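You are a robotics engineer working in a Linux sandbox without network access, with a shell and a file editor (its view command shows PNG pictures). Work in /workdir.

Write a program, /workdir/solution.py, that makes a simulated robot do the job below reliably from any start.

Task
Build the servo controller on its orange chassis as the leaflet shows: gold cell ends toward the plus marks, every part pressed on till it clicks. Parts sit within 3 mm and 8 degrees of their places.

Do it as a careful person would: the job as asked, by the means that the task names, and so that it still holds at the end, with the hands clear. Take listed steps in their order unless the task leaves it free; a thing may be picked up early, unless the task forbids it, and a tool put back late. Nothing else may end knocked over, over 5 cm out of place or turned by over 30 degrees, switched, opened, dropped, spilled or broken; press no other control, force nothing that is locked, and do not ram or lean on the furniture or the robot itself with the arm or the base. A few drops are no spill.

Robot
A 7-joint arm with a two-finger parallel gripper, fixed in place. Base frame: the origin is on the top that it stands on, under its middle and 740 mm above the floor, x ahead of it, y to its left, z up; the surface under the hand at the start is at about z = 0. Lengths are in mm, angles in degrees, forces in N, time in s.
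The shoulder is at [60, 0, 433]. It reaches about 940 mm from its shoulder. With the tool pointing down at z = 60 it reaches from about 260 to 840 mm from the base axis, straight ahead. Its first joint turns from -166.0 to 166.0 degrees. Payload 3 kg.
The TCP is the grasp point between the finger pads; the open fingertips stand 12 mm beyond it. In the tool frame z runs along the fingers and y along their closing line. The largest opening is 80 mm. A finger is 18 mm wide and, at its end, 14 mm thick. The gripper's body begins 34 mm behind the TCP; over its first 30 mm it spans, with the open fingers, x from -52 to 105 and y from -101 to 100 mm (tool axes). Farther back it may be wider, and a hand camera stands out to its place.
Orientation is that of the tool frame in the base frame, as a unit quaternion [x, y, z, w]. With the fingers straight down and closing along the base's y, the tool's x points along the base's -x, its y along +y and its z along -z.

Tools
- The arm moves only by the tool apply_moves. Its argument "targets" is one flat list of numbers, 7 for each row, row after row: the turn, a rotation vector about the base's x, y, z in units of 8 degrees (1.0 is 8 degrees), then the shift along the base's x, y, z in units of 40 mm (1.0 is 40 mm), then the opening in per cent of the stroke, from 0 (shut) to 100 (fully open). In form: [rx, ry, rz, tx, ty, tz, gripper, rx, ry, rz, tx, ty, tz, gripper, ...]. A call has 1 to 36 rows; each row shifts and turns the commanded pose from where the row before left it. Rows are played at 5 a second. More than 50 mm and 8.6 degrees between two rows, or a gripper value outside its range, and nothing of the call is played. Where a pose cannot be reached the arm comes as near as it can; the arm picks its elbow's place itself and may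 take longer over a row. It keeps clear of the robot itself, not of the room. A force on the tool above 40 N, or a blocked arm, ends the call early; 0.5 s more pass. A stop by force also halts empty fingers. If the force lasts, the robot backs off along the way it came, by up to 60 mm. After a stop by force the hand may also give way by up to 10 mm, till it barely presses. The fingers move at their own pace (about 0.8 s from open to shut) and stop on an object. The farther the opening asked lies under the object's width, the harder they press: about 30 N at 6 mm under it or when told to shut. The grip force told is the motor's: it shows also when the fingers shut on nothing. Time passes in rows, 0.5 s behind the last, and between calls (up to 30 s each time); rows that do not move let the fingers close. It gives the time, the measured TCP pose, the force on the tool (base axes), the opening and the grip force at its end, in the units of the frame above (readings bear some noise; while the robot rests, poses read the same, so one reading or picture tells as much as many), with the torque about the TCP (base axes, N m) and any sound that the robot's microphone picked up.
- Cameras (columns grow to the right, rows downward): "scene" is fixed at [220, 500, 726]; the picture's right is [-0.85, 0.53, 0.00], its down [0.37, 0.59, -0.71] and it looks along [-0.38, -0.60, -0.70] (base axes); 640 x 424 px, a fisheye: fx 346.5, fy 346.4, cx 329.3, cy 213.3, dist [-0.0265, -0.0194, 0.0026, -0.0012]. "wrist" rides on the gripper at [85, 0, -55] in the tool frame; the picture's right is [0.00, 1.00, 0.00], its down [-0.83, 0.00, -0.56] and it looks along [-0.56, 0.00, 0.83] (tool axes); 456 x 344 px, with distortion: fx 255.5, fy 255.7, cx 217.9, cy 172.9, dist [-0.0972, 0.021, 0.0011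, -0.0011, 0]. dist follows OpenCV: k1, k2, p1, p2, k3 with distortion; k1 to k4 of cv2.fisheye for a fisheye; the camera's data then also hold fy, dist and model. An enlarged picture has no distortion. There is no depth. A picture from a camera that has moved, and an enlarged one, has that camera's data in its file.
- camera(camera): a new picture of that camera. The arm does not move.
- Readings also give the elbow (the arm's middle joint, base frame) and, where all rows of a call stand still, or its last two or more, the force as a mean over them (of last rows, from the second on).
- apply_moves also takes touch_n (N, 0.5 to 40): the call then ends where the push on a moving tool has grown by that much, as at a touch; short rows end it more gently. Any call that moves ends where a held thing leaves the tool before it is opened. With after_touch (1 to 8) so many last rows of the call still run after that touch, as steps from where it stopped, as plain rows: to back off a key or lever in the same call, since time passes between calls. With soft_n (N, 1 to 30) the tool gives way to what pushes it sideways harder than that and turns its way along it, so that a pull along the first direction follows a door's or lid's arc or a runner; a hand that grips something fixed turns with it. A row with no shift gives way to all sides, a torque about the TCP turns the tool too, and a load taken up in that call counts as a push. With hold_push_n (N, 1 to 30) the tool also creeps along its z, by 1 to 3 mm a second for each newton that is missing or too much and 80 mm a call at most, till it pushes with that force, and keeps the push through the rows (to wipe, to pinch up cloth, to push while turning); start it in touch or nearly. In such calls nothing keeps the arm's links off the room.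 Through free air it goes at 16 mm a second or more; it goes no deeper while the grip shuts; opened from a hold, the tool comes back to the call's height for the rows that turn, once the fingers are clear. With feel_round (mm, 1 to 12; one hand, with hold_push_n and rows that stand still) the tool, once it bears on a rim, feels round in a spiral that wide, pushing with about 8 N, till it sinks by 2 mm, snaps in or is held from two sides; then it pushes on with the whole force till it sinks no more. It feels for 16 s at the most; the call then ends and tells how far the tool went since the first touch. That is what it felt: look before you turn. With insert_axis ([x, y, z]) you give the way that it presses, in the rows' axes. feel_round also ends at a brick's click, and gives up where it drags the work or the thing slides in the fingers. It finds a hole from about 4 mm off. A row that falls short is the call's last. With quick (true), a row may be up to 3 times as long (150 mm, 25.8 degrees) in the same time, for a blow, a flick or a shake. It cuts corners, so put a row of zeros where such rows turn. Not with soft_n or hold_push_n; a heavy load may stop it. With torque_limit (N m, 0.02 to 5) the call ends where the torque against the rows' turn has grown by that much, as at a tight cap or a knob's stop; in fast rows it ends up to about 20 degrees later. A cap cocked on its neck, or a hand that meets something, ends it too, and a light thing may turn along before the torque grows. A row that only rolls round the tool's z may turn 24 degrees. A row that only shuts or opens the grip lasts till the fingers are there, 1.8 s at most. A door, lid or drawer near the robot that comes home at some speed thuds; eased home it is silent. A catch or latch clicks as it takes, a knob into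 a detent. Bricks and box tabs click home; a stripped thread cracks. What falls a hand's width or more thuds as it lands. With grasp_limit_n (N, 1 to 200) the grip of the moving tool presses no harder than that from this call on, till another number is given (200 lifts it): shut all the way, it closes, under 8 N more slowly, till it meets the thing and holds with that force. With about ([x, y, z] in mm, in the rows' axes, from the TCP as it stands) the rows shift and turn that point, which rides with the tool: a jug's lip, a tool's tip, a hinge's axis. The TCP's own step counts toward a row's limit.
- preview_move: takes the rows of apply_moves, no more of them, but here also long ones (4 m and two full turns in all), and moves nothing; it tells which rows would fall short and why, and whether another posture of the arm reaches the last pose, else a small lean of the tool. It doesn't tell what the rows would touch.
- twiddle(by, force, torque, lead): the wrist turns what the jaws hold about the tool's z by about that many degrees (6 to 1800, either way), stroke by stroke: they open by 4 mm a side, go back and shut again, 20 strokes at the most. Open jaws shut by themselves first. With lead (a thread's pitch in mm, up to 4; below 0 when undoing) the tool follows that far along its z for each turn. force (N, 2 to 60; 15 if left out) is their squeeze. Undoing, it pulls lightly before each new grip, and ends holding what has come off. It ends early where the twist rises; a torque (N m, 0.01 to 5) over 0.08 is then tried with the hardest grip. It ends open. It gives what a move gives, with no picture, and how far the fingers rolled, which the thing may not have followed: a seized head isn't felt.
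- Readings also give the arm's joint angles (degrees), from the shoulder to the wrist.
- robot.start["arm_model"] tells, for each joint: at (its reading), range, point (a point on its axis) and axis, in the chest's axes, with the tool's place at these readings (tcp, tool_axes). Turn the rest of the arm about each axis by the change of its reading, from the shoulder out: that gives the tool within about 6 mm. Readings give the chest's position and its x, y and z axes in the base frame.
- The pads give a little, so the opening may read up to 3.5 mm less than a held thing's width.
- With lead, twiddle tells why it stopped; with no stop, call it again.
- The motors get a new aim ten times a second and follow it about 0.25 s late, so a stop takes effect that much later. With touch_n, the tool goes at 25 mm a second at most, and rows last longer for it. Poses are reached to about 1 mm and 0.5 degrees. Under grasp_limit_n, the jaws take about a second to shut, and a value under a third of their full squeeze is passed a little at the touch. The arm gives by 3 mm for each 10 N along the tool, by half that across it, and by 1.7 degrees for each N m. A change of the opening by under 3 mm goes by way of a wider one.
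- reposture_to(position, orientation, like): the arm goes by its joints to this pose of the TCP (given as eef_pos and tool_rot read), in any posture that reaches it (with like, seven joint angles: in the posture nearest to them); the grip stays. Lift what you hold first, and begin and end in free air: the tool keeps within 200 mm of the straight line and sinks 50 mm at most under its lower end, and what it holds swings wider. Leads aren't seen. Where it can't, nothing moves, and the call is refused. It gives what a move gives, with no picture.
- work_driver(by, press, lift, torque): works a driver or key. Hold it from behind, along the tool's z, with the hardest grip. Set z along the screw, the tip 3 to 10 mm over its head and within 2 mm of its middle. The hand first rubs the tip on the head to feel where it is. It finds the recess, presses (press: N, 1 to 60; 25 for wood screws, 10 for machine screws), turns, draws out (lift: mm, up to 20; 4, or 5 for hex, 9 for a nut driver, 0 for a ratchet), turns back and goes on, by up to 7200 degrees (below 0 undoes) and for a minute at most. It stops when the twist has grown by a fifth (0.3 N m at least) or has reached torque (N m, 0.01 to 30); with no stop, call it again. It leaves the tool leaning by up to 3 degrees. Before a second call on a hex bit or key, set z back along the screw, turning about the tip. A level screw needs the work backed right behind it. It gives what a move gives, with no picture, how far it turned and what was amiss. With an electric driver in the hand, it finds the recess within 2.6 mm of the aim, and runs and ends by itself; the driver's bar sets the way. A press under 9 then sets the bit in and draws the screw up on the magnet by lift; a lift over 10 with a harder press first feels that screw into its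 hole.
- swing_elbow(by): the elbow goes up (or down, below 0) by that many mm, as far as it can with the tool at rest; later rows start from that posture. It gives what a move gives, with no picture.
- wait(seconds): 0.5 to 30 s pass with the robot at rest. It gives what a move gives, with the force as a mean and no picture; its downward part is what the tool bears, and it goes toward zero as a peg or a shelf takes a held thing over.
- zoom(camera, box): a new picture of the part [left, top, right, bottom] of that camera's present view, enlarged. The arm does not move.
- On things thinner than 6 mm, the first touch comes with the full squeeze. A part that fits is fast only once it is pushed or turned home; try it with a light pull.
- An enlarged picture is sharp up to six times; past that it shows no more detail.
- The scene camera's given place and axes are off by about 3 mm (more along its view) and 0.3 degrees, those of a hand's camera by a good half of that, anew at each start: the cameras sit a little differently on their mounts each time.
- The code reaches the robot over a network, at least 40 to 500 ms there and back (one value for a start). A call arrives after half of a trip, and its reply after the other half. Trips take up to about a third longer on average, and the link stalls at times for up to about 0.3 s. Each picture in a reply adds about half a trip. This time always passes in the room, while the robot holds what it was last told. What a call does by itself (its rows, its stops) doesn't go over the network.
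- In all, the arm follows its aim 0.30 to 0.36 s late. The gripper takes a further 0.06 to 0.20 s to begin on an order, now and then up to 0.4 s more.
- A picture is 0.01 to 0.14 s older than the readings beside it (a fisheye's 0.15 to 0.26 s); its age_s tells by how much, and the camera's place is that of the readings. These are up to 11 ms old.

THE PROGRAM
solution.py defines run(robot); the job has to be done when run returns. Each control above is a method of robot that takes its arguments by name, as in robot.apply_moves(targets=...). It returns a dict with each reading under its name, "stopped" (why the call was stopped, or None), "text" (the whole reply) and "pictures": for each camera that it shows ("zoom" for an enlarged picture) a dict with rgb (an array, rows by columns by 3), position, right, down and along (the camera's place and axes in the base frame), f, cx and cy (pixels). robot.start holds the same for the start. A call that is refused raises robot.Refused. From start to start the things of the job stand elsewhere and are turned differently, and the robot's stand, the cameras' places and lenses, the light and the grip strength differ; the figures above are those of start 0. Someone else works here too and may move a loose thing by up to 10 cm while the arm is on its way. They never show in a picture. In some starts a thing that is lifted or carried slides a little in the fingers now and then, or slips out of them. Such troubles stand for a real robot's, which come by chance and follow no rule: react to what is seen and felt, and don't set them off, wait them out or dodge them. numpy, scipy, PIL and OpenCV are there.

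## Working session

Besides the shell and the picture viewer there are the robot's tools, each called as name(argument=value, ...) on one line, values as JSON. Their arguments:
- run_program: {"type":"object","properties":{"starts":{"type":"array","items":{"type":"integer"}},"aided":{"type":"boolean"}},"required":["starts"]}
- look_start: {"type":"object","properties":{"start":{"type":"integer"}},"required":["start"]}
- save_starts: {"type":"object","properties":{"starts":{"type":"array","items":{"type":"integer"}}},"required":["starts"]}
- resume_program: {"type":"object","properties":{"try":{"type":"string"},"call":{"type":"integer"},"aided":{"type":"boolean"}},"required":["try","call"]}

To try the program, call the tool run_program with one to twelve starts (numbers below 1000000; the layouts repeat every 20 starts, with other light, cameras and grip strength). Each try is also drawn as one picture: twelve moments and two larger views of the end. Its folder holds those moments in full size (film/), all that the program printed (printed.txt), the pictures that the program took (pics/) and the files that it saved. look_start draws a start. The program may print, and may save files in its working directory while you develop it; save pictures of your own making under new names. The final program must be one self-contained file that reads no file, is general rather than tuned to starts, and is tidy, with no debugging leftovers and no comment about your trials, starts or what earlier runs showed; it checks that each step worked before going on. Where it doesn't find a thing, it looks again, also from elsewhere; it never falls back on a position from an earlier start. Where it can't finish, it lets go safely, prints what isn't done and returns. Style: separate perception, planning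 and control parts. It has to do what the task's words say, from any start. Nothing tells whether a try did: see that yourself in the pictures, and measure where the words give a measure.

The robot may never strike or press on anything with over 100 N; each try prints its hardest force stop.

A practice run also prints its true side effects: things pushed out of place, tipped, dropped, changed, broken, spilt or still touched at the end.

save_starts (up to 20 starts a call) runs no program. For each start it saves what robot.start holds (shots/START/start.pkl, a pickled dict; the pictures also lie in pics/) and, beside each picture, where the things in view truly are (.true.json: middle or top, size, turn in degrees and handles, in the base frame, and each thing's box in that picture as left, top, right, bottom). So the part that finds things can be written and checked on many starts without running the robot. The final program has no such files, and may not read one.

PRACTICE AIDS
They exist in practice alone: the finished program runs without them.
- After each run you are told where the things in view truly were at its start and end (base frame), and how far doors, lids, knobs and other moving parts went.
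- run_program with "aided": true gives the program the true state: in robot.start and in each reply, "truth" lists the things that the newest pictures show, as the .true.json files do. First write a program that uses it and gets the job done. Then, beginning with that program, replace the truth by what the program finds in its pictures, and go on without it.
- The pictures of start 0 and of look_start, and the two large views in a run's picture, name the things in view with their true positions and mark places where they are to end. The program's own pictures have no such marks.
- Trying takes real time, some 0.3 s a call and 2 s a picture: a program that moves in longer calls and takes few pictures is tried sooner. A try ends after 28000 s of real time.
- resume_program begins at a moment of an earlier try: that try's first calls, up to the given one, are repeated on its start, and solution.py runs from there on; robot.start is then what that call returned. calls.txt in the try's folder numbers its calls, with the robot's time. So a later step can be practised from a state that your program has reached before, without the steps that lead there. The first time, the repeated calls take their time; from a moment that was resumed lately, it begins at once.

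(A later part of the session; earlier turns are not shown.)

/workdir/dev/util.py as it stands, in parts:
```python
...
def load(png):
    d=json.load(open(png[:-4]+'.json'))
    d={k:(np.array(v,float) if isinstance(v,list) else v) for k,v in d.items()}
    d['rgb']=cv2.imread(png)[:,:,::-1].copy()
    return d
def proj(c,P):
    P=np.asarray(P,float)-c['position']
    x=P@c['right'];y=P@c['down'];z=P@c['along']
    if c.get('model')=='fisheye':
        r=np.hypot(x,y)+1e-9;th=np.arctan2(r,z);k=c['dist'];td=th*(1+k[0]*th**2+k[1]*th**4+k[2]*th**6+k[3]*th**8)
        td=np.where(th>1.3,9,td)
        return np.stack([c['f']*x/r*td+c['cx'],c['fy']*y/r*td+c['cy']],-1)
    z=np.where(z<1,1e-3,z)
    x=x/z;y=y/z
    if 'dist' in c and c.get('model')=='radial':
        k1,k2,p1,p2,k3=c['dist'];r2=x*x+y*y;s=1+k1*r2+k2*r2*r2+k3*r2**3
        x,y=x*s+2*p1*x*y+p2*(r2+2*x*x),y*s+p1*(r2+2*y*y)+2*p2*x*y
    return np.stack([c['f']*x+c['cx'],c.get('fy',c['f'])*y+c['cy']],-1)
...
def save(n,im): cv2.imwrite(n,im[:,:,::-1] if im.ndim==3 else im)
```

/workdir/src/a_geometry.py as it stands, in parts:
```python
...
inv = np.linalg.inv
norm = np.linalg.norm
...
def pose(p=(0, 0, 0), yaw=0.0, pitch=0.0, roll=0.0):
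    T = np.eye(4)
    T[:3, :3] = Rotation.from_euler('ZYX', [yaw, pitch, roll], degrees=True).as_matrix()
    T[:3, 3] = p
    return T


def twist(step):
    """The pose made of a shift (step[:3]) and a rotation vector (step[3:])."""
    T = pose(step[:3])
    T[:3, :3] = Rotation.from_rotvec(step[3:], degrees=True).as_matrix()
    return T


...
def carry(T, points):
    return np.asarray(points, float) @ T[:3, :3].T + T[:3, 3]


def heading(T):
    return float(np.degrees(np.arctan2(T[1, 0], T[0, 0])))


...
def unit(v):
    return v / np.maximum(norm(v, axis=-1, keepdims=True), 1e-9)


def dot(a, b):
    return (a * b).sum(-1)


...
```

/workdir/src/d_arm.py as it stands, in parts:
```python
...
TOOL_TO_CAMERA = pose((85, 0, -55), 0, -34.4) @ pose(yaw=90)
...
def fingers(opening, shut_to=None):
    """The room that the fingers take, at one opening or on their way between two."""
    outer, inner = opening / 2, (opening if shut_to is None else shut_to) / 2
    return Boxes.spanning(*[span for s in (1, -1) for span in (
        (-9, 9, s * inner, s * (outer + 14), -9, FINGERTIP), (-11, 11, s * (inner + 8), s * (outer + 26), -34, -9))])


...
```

```bash
cd /workdir/src && cat > b_shapes.py <<'E'


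# ======================================================================================
# What the kit looks like, and where the leaflet puts each part
# ======================================================================================

WOOD, ORANGE, RED, PURPLE, BLUE, GREEN, YELLOW, DARK, LIGHT = (1 << bit for bit in range(9))
GREY = DARK | LIGHT


@dataclass
class Solid:
    """A convex prism of one colour. The edges of a detail count only in the last passes of a fit."""
    outline: np.ndarray
    low: float
    high: float
    colour: int
    detail: bool = False
    frame: np.ndarray = field(default_factory=pose)

    @property
    def round(self):
        return len(self.outline) > 4


def block(x, y, length, width, low, high, colour, detail=False, frame=pose()):
    corners = np.array([(-1, -1), (1, -1), (1, 1), (-1, 1)]) * (length / 2, width / 2) + (x, y)
    return Solid(corners, low, high, colour, detail, frame)


def rod(x, y, diameter, low, high, colour, detail=False, frame=pose()):
    angles = np.linspace(0, 2 * np.pi, 32, endpoint=False)
    return Solid(np.c_[np.cos(angles), np.sin(angles)] * diameter / 2 + (x, y), low, high, colour, detail, frame)


def socket(x, length, width, low, high, wall=2.0):
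    return ([block(x + s * (length - wall) / 2, 0, wall, width, low, high, DARK, True) for s in (1, -1)]
            + [block(x, s * (width - wall) / 2, length - wall, wall, low, high, DARK, True) for s in (1, -1)])


class Shape:
    """Solids, sampled along their edges and over their faces, so that they can be matched to a picture."""

    def __init__(self, solids, spacing):
        self.solids = solids
        self.planes = np.tile([0.0, 0, 1, 1e4], (len(solids), max(len(s.outline) for s in solids) + 2, 1))
        edges, faces, corners = [], [], []
        for index, solid in enumerate(solids):
            sides = len(solid.outline)
            low, high = (carry(solid.frame, np.c_[solid.outline, [z] * sides]) for z in (solid.low, solid.high))
            up, following = solid.frame[:3, 2], np.roll(np.arange(sides), -1)
            normals = unit(np.cross(low[following] - low, up))
            self.planes[index, :sides + 2] = np.c_[[*normals, up, -up], [*dot(normals, low), up @ high[0], -up @ low[0]]]
            thin = solid.high - solid.low < 0.3
            for i, j in enumerate(following):
                lines = [(high[i], high[j], normals[i], up, False)]
                if not thin:
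                    lines += [(low[i], low[j], normals[i], -up, False), (low[j], high[j], normals[i], normals[j], solid.round)]
                    if not solid.round or i % 4 == 0:
                        faces += [(*p, *normals[i], solid.colour) for p in
                                  self.over(low[i], low[j] - low[i], high[i] - low[i], 1.6 * spacing)]
                for a, b, first, second, smooth in lines:
                    count = max(int(norm(b - a) / spacing), 1)
                    if smooth or not solid.round or i % max(int(spacing / norm(b - a)), 1) == 0:
                        edges += [(*(a + (b - a) * (k + 0.5) / count), *unit(b - a), *first, *second, smooth, solid.detail, index)
                                  for k in range(count)]
            for rim, normal in ((high, up), (low, -up)):
                a, b, d = rim[0], rim[sides // 4], rim[3 * sides // 4]
                faces += [(*p, *normal, solid.colour) for p in self.over(a, b - a, d - a, 1.6 * spacing)]
            corners += [*low, *high]
        self.edge_table, self.face_table, self.corners = np.array(edges), np.array(faces), np.array(corners)
        self.middle = (self.corners.min(0) + self.corners.max(0)) / 2
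        self.size = np.ptp(self.corners, axis=0)

    @staticmethod
    def over(corner, first, second, spacing):
        shares = [(np.arange(n) + 0.5) / n for n in (max(round(norm(side) / spacing), 1) for side in (first, second))]
        return [corner + a * first + b * second for a, b in itertools.product(*shares)]

    def unhidden(self, points, eye):
        """Whether no solid lies between each point and the eye."""
        way = unit(eye - points)
        slope = np.einsum('ni,ski->nsk', way, self.planes[..., :3])
        room = self.planes[..., 3] - 0.03 - np.einsum('ni,ski->nsk', points, self.planes[..., :3])
        at = room / np.where(abs(slope) < 1e-9, 1e-9, slope)
        enters, leaves = np.where(slope < 0, at, 0).max(-1), np.where(slope >= 0, at, 1e4).min(-1)
        return ~(leaves > np.maximum(enters, 0)).any(1)

    def edges(self, eye, details=True):
        """Rows (point, direction, ...) of the edge samples that an eye in the shape's frame can see."""
        table = self.edge_table
        first, second = (dot(eye - table[:, :3], table[:, k:k + 3]) > 0 for k in (6, 9))
        table = table[np.where(table[:, 12] > 0, first ^ second, first | second) & (details | (table[:, 13] == 0))]
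        return table[self.unhidden(table[:, :3], eye)]

    def faces(self, eye):
        """Points on the faces that the eye can see, their colours, and how squarely each is seen."""
        table = self.face_table[dot(unit(eye - self.face_table[:, :3]), self.face_table[:, 3:6]) > 0.15]
        table = table[self.unhidden(table[:, :3], eye)]
        return table[:, :3], table[:, 6].astype(int), dot(unit(eye - table[:, :3]), table[:, 3:6])
E
cat > b_kit.py <<'E'


PLATE_TOP, BOARD_TOP, FOOT = 22.0, 8.0, 6.0
BOARD_Y, HOLDER_Y, HOLDER_X = 24.0, -32.0, 52.0
SHAFT_X = 66.0
SOCKETS = {'display module': (-60, 25, 29), 'driver module': (-29, 20, 31), 'relay': (-3, 17.7, 21.8),
           'fuse': (19, 12.4, 21.8), 'terminal block': (41.5, 15.3, 24.3)}
ALONG_X = pose((0, 0, 9), pitch=90)
SHEET = pose(roll=-27)


def holder(x):
    return ([block(x + s * 34.8, HOLDER_Y, 2.4, 20, PLATE_TOP, 39, DARK, True) for s in (1, -1)]
            + [block(x + s * 22, HOLDER_Y + t * 11.1, 5.5, 2.5, PLATE_TOP, 35.5, DARK, True) for s in (1, -1) for t in (1, -1)]
            + [block(x, HOLDER_Y, 67, 12, PLATE_TOP, 26, DARK)])


CHASSIS = Shape([block(0, 0, 236, 156, 0, 18, GREY), block(0, 0, 204, 124, 18, PLATE_TOP, ORANGE),
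                 *holder(-HOLDER_X), *holder(HOLDER_X), rod(0, HOLDER_Y, 17.4, PLATE_TOP, 28, DARK | ORANGE, True)], 5)
BOARD = Shape([block(0, 0, 160, 56, 0, 6.4, GREY), block(0, 0, 159, 55, 6.4, BOARD_TOP, GREEN),
               block(SHAFT_X, 0, 12, 12, BOARD_TOP, 18, GREY), rod(SHAFT_X, 0, 6, 18, 51, GREY | WOOD | GREEN, True),
               *[wall for x, length, width in SOCKETS.values() for wall in socket(x, length, width, BOARD_TOP, 13.5)]], 4)
DISPLAY = Shape([block(0, 0, 20, 24, 0, FOOT, DARK), block(0, 0, 26, 30, FOOT, 7.6, BLUE, True),
                 block(0, 0, 25, 28, 7.6, 18, GREY), block(0, 0, 22, 24, 18, 18.1, DARK)], 2)
DRIVER = Shape([block(0, 0, 15, 26, 0, FOOT, DARK), block(0, 0, 20, 32, FOOT, 7.6, RED),
                *[block(0, s * 13.5, 10, 2.5, 7.6, 10, DARK, True) for s in (1, -1)],
                block(0, 0, 13.5, 22, 7.6, 21, GREY | WOOD)], 2)
RELAY = Shape([block(0, 0, 12, 16, 0, FOOT, DARK), block(0, 0, 15, 19, FOOT, 22, BLUE)], 1.5)
FUSE = Shape([block(0, 0, 7, 16, 0, FOOT, DARK), block(0, 0, 9, 20, FOOT, 20, YELLOW)], 1.5)
TERMINAL = Shape([block(0, 0, 10, 19, 0, FOOT, DARK), block(0, 0, 13, 22, FOOT, 19, GREEN),
                  *[rod(0, y, 4, 19, 19.2, GREY | GREEN, True) for y in (-7.5, -2.5, 2.5, 7.5)]], 1.5)
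BUZZER = Shape([rod(0, 0, 11.6, 0, FOOT, DARK), rod(0, 0, 16, FOOT, 19, DARK), rod(0, 0, 3, 19, 19.1, GREY, True)], 1.5)
KNOB = Shape([rod(0, 0, 18, 0, 16.3, DARK), rod(0, 0, 13.4, 16.9, 17, LIGHT)], 1.5)
CELL = Shape([rod(0, 0, 18, -32.5, 21, PURPLE, frame=ALONG_X), rod(0, 0, 18, 21, 32, YELLOW | GREY, frame=ALONG_X)], 2)
HOOD = Shape([block(0, 0, 204, 124, 0, 44, ORANGE), block(0, -2, 50, 14, 44, 58, ORANGE, True),
              block(-14, 25, 130, 38, 44, 44.1, ORANGE | RED | WOOD | GREY), block(0, -42, 76, 13, 44, 44.1, GREY),
              rod(SHAFT_X, BOARD_Y, 9, 44, 44.1, DARK | RED | ORANGE, True)], 5)
REST = Shape([block(0, 0, 56, 84, 0, 4, GREY),
              *[block(x, y, 6, 2.5, 4, 14, GREY, True) for x in (-22, 22) for y in (-35, -13, 13, 35)]], 4)
LEAFLET = Shape([block(0, 1.5, 420, 3, 0, 297, GREY, frame=SHEET)], 12)
E
cat > c_vision.py <<'E'


# ======================================================================================
# Perception: pictures, and matching shapes to them
# ======================================================================================

# Coloured classes as (direction, tolerance, least strength) in the plane of log(red / green), log(blue / green).
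HUES = {ORANGE: (-42, 22, 0.62), RED: (-4, 19, 0.5), PURPLE: (58, 24, 0.3), BLUE: (132, 28, 0.3),
        GREEN: (-146, 30, 0.22), YELLOW: (-80, 16, 0.75)}
WOOD_CHROMA = np.array([0.19, -0.32])
LEVEL_MOVES, ALL_MOVES = (0, 1, 5), (0, 1, 2, 3, 4, 5)


def colour_classes(rgb):
    level = cv2.GaussianBlur(rgb.astype(np.float32), (0, 0), 0.6) + 6
    a, b = np.log(level[..., 0] / level[..., 1]), np.log(level[..., 2] / level[..., 1])
    strength, direction, value = np.hypot(a, b), np.degrees(np.arctan2(b, a)), level.max(-1)
    woodiness = (a * WOOD_CHROMA[0] + b * WOOD_CHROMA[1]) / (WOOD_CHROMA @ WOOD_CHROMA)
    wood = (woodiness > 0.58) & (woodiness < 1.8) & (abs(direction + 58) < 17)
    usual = np.median(value[wood]) if wood.mean() > 0.03 else 140.0
    classes = np.where(wood & (value > 0.3 * usual), WOOD, 0)
    for colour, (hue, tolerance, least) in HUES.items():
        classes |= colour * ((abs((direction - hue + 180) % 360 - 180) < tolerance) & (strength > least) & (value > 0.22 * usual))
    neutral = strength < 0.24
    classes |= DARK * ((neutral & (value < 0.66 * usual)) | ((strength < 0.6) & (value < 0.36 * usual)))
    classes |= LIGHT * (neutral & (value > 0.56 * usual) & ~wood)
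    return classes


class View:
    """A picture of the hand's camera, with the camera's pose corrected by the error of its mount."""

    def __init__(self, picture, mount, tool=None, opening=80.0):
        self.rgb, self.tool = np.asarray(picture['rgb']), tool
        self.height, self.width = self.rgb.shape[:2]
        self.given = pose(picture['position'])
        self.given[:3, :3] = Rotation.from_matrix(np.c_[picture['right'], picture['down'], picture['along']]).as_matrix()
        self.camera = self.given @ mount
        self.focal = np.array([picture['f'], picture.get('fy', picture['f'])])
        self.centre = np.array([picture['cx'], picture['cy']])
        self.distortion = np.array(picture.get('dist', np.zeros(5)), float)
        self.classes = colour_classes(self.rgb)
        self.blurs = {}
        self.clear = np.ones((self.height, self.width), np.uint8)
        if tool is not None:
            self.mask(fingers(opening).at(tool), 1.0)

    def mask(self, boxes, slack):
        """Leave out the pixels that these boxes cover."""
        for frame, half in zip(boxes.frames, boxes.halves):
            pixels = self.project(carry(frame, np.array(list(itertools.product((1, -1), repeat=3))) * (half + slack)))
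            cv2.fillConvexPoly(self.clear, cv2.convexHull(np.clip(pixels, -2e4, 2e4).astype(np.int32)), 0)

    def distort(self, xy):
        k1, k2, p1, p2, k3 = self.distortion
        x, y, r2 = xy[..., 0], xy[..., 1], np.minimum(dot(xy, xy), 2.0)
        tangential = np.stack([2 * p1 * x * y + p2 * (r2 + 2 * x * x), p1 * (r2 + 2 * y * y) + 2 * p2 * x * y], -1)
        return xy * (1 + r2 * (k1 + r2 * (k2 + r2 * k3)))[..., None] + tangential

    def project(self, points, camera=None):
        local = carry(inv(self.camera if camera is None else camera), points)
        return self.distort(np.clip(local[..., :2] / np.maximum(local[..., 2:], 1.0), -30, 30)) * self.focal + self.centre

    def pixels_per_mm(self, point):
        return self.focal[0] / max(carry(inv(self.camera), point)[2], 1.0)

    def shows(self, pixels, border=1):
        inside = ((pixels >= border) & (pixels <= np.array([self.width, self.height]) - 1 - border)).all(-1)
        return inside & (self.lookup(self.clear, pixels) > 0)

    def lookup(self, image, pixels):
        return image[np.clip(np.rint(pixels[..., 1]), 0, self.height - 1).astype(int),
                     np.clip(np.rint(pixels[..., 0]), 0, self.width - 1).astype(int)]

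    def profiles(self, pixels, blur):
        """The picture's colours at these pixels, blurred, on a scale that suits dark and bright places alike."""
        if blur not in self.blurs:
            self.blurs[blur] = cv2.GaussianBlur(np.sqrt(self.rgb.astype(np.float32) + 8), (0, 0), blur)
        at = [pixels[..., 1], pixels[..., 0]]
        return np.stack([map_coordinates(self.blurs[blur][..., k], at, order=1, mode='nearest') for k in range(3)], -1)

    def eye(self, T):
        return carry(inv(T), self.camera[:3, 3])


@dataclass
class EdgeMatch:
    """Edge samples of a shape, and the edges of one picture that were found across them."""
    view: View
    rows: np.ndarray
    targets: np.ndarray
    normals: np.ndarray
    weights: np.ndarray

    def misses(self, T, camera=None):
        return dot(self.view.project(carry(T, self.rows[:, :3]), camera) - self.targets, self.normals)


def match_edges(view, shape, T, reach):
    """Look across each visible edge, up to reach mm either way, for the picture's sharpest change."""
    scale = view.pixels_per_mm(carry(T, shape.middle))
    rows = shape.edges(view.eye(T), details=reach < 1.7 and scale > 1.2)
    rows = rows[view.shows(view.project(carry(T, rows[:, :3])), 3)]
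    pixels = view.project(carry(T, rows[:, :3]))
    normals = unit(view.project(carry(T, rows[:, :3] + rows[:, 3:6])) - pixels) @ [[0, 1], [-1, 0]]
    span = max(reach * scale, 2.0)
    step = max(span / 14, 0.5)
    offsets = np.arange(-np.ceil(span / step) - 1, np.ceil(span / step) + 1.5) * step
    blur = 0.7 if step < 0.9 else 1.5 if step < 2 else 3.0
    colours = view.profiles(pixels[:, None] + offsets[:, None] * normals[:, None], blur)
    change = norm(colours[:, 2:] - colours[:, :-2], axis=-1) / (2 * step) * max(blur, 1.0)
    peak = (change[:, 1:-1] >= change[:, 2:]) & (change[:, 1:-1] >= change[:, :-2])
    merit = peak * np.minimum(change[:, 1:-1], 0.7 + 0.3 * change[:, 1:-1]) * np.exp(-(offsets[2:-2] / span) ** 2)
    best, each = merit.argmax(1) + 1, np.arange(len(rows))
    before, at, after = (change[each, best + k] for k in (-1, 0, 1))
    found = offsets[best + 1] + step * np.clip(0.5 * (after - before) / np.maximum(2 * at - before - after, 1e-6), -1, 1)
    weights = np.clip((at - 0.1) / 0.5, 0, 1) * (merit.max(1, initial=0) > 0)
    return EdgeMatch(view, rows, pixels + found[:, None] * normals, normals, weights)


def robust_solve(misses, weights, spread, stiffness):
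    """The parameters that make misses(parameters) small, with outliers played down; stiffness holds them near 0."""
    x = np.zeros(len(stiffness))
    now = misses(x)
    slopes = np.stack([(misses(step) - now) / 0.01 for step in 0.01 * np.eye(len(x))], -1)
    for widen in (4, 2, 1.4, 1, 1, 1):
        w = weights / (1 + ((now + slopes @ x) / (spread * widen)) ** 2) ** 2
        x = -np.linalg.solve((slopes.T * w) @ slopes + np.diag(stiffness), (slopes.T * w) @ now)
    return x


def moved_by(T, shape, moves, amounts, axes):
    """T after small moves about the shape's middle; moves 0 to 2 shift along these axes, 3 to 5 turn round them."""
    step, pivot = np.zeros(6), pose(carry(T, shape.middle))
    step[list(moves)], pivot[:3, :3] = amounts, axes
    return pivot @ twist(step) @ inv(pivot) @ T


def refine(shape, T, views, reaches, moves=LEVEL_MOVES, axes=np.eye(3)):
    """Move a shape until its edges lie on those of the pictures."""
    for reach in reaches:
        matches = [match_edges(view, shape, T, reach) for view in views]
        spread = np.concatenate([np.full(len(m.rows), max(0.3 * reach * m.view.pixels_per_mm(carry(T, shape.middle)), 0.7))
                                 for m in matches])
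        amounts = robust_solve(lambda x: np.concatenate([m.misses(moved_by(T, shape, moves, x, axes)) for m in matches]),
                               np.concatenate([m.weights for m in matches]), spread, np.full(len(moves), 0.5))
        T = moved_by(T, shape, moves, amounts, axes)
    return T


def calibrate(shape, T, views, mount):
    """The error of the camera's mount and the pose of a fixed shape, from pictures of it taken from all round."""
    for reach in (4, 3, 1.6, 1.2, 0.8, 0.6):
        matches = [match_edges(view, shape, T, reach) for view in views]
        moves = (0, 1, 2, 5)

        def misses(x):
            moved = moved_by(T, shape, moves, x[6:], np.eye(3))
            return np.concatenate([m.misses(moved, m.view.camera @ twist(x[:6])) for m in matches])

        x = robust_solve(misses, np.concatenate([m.weights for m in matches]), max(0.6 * reach, 0.6), np.full(10, 0.5))
        T, mount = moved_by(T, shape, moves, x[6:], np.eye(3)), mount @ twist(x[:6])
        for view in views:
            view.camera = view.given @ mount
    return T, mount
E
cd ../dev; cat > lib.py <<'E'
import glob, json, sys, time
for f in ('a_geometry','b_shapes','b_kit','c_vision','c_search','d_arm'):
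    try: exec(compile(open(f'/workdir/src/{f}.py').read(),f,'exec'))
    except FileNotFoundError: pass
from util import load, save
np.set_printoptions(precision=2,suppress=True,linewidth=170)
def mk(p,mount=np.eye(4),opening=80):
    c=load(p); v=View(c,mount)
    if 'dist' in c: v=View(c,mount,v.given@inv(TOOL_TO_CAMERA),opening)
    return v
def draw(v,shape,T,im=None,k=2,col=(0,255,255)):
    if im is None: im=cv2.resize(v.rgb,None,fx=k,fy=k,interpolation=cv2.INTER_CUBIC)
    for u in v.project(carry(T,shape.edges(v.eye(T))[:,:3])): cv2.circle(im,tuple(np.clip(((u+.5)*k-.5)*8,-1e5,1e5).round().astype(int).tolist()),8,col,-1,cv2.LINE_AA,3)
    return im
def dims(shape,obs,reach=1.0,show=None):
    """obs: list of (T,[views]); estimates plane offsets with free level poses"""
    cols={};A=[];b=[];w=[]
    def col(k): return cols.setdefault(k,len(cols))
    for oi,(T,views) in enumerate(obs):
        for v in views:
            m=match_edges(v,shape,T,reach); r=m.misses(T); P=carry(T,m.rows[:,:3]); u0=v.project(P)
            G=np.stack([dot(v.project(P+e*.01)-u0,m.normals)/.01 for e in T[:3,:3].T],-1)
            for i,row in enumerate(m.rows):
                s=shape.solids[int(row[14])];e={}
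                if row[12]: N=np.array([row[6:9]]);D=N.T
                else: N=np.array([row[6:9],row[9:12]]);D=np.linalg.pinv(N)
                for n,d in zip(N,D.T):
                    nl=s.frame[:3,:3].T@n; ax=abs(nl).argmax()
                    if s.round and abs(nl[2])<.5:
                        e[col((int(row[14]),'r'))]=G[i]@d
                        if not np.allclose(s.outline.mean(0),0): e[col((int(row[14]),'cx'))]=G[i]@d*nl[0];e[col((int(row[14]),'cy'))]=G[i]@d*nl[1]
                    else: e[col((int(row[14]),'xyz'[ax]+'-+'[int(nl[ax]>0)]))]=G[i]@d
                A.append(e);b.append(-r[i]);w.append(m.weights[i])
    M=np.zeros((len(A),len(cols)))
    for i,e in enumerate(A):
        for k,x in e.items(): M[i,k]=x
    b=np.array(b);w=np.array(w);x=np.zeros(len(cols))
    for sp in (6,4,2,1.5,1,1):
        ww=w/(1+((M@x-b)/sp)**2)**2; H=(M.T*ww)@M; x=np.linalg.solve(H+np.eye(len(x))*2,(M.T*ww)@b)
    for i,s in enumerate(shape.solids):
        if show and i not in show: continue
        base={'x-':s.outline[:,0].min(),'x+':s.outline[:,0].max(),'y-':s.outline[:,1].min(),'y+':s.outline[:,1].max(),'z-':s.low,'z+':s.high,'r':np.ptp(s.outline[:,0])/2,'cx':s.outline[:,0].mean(),'cy':s.outline[:,1].mean()}
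        print('  ',i,' '.join(f"{k}{base[k]:.1f}>{base[k]+x[cols[i,k]]*(-1 if k[-1]=='-' else 1):.2f}" for k in base if (i,k) in cols and H[cols[i,k],cols[i,k]]>15))
E
cat > t1.py <<'E'
from lib import *
r='../runs/011_start0/'
V=[mk(p) for p in sorted(glob.glob(r+'d*calz.png'))]
t=time.time()
T,mount=calibrate(CHASSIS,pose((270,-50,0),-90),V,np.eye(4))
print(time.time()-t,T[:3,3],heading(T),mount[:3,3],Rotation.from_matrix(mount[:3,:3]).as_rotvec(degrees=True))
for v in V:
    T2=refine(CHASSIS,T,[v],[1,.6]); print((T2-T)[:2,3],round(heading(T2)-heading(T),2),end='; ')
print(); dims(CHASSIS,[(T,V)],1.2)
np.save('mount0.npy',mount)
save('m.png',np.vstack([np.hstack([draw(v,CHASSIS,T)[:680] for v in V[i:i+2]]) for i in (2,4)]))
E
python3 t1.py
```

```text
1.2385594844818115 [270.65 -49.49   0.69] -90.4257696576237 [0.41 0.83 0.44] [-0.06 -0.04  0.32]
[-0.04  0.06] 0.07; [0.01 0.03] 0.03; [-0.04  0.08] 0.03; [ 0.08 -0.06] 0.0; [0.03 0.02] -0.06; [-0.02  0.06] 0.08; [ 0.11 -0.05] -0.02; [0.04 0.  ] 0.05; [-0.12 -0.06] 0.0; [ 0.02 -0.05] -0.01; 
   0 x--118.0>-118.75 x+118.0>118.67 y--78.0>-76.58 y+78.0>78.29 z+18.0>18.53
   1 x--102.0>-102.01 x+102.0>102.02 y--62.0>-62.03 y+62.0>62.02 z-18.0>18.88 z+22.0>21.98
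   2 x--18.4>-18.63 x+-16.0>-16.21 y--42.0>-41.75 y+-22.0>-22.15 z+39.0>38.82
   3 x--88.0>-87.72 x+-85.6>-85.56 y--42.0>-41.84 y+-22.0>-22.20 z+39.0>38.78
   4 x--32.8>-32.80 x+-27.2>-27.23 y--22.1>-22.19 y+-19.6>-19.57
   5 x--32.8>-32.72 x+-27.2>-27.22 y--44.4>-44.37 y+-41.9>-41.79
   6 x--76.8>-76.95 x+-71.2>-71.25 y--22.1>-22.18 y+-19.6>-19.62
   7 x--76.8>-76.69 x+-71.2>-71.25 y--44.4>-44.39 y+-41.9>-41.82 z+35.5>35.51
   8 x--85.5>-85.65 x+-18.5>-18.66 y--38.0>-37.87 y+-26.0>-26.29 z-22.0>22.14 z+26.0>25.80
   9 x-85.6>85.36 x+88.0>87.93 y--42.0>-41.74 y+-22.0>-22.15 z+39.0>38.41
   10 x-16.0>16.19 x+18.4>18.53 y--42.0>-41.76 y+-22.0>-22.09 z+39.0>38.73
   11 x-71.2>71.10 x+76.8>76.80 y--22.1>-22.32 y+-19.6>-19.45
   12 x-71.2>71.09 x+76.8>76.71 y--44.4>-44.29 y+-41.9>-41.73
   13 x-27.2>27.14 x+32.8>32.79 y--22.1>-22.38 y+-19.6>-19.54
   14 x-27.2>27.20 x+32.8>32.75 y--44.4>-44.37 y+-41.9>-41.76
   15 x+85.5>85.22 y--38.0>-37.81 y+-26.0>-26.16 z-22.0>22.49 z+26.0>25.67
   16 z-22.0>22.25 z+28.0>27.61 r8.7>8.80 cx-0.0>-0.05 cy-32.0>-32.04
```

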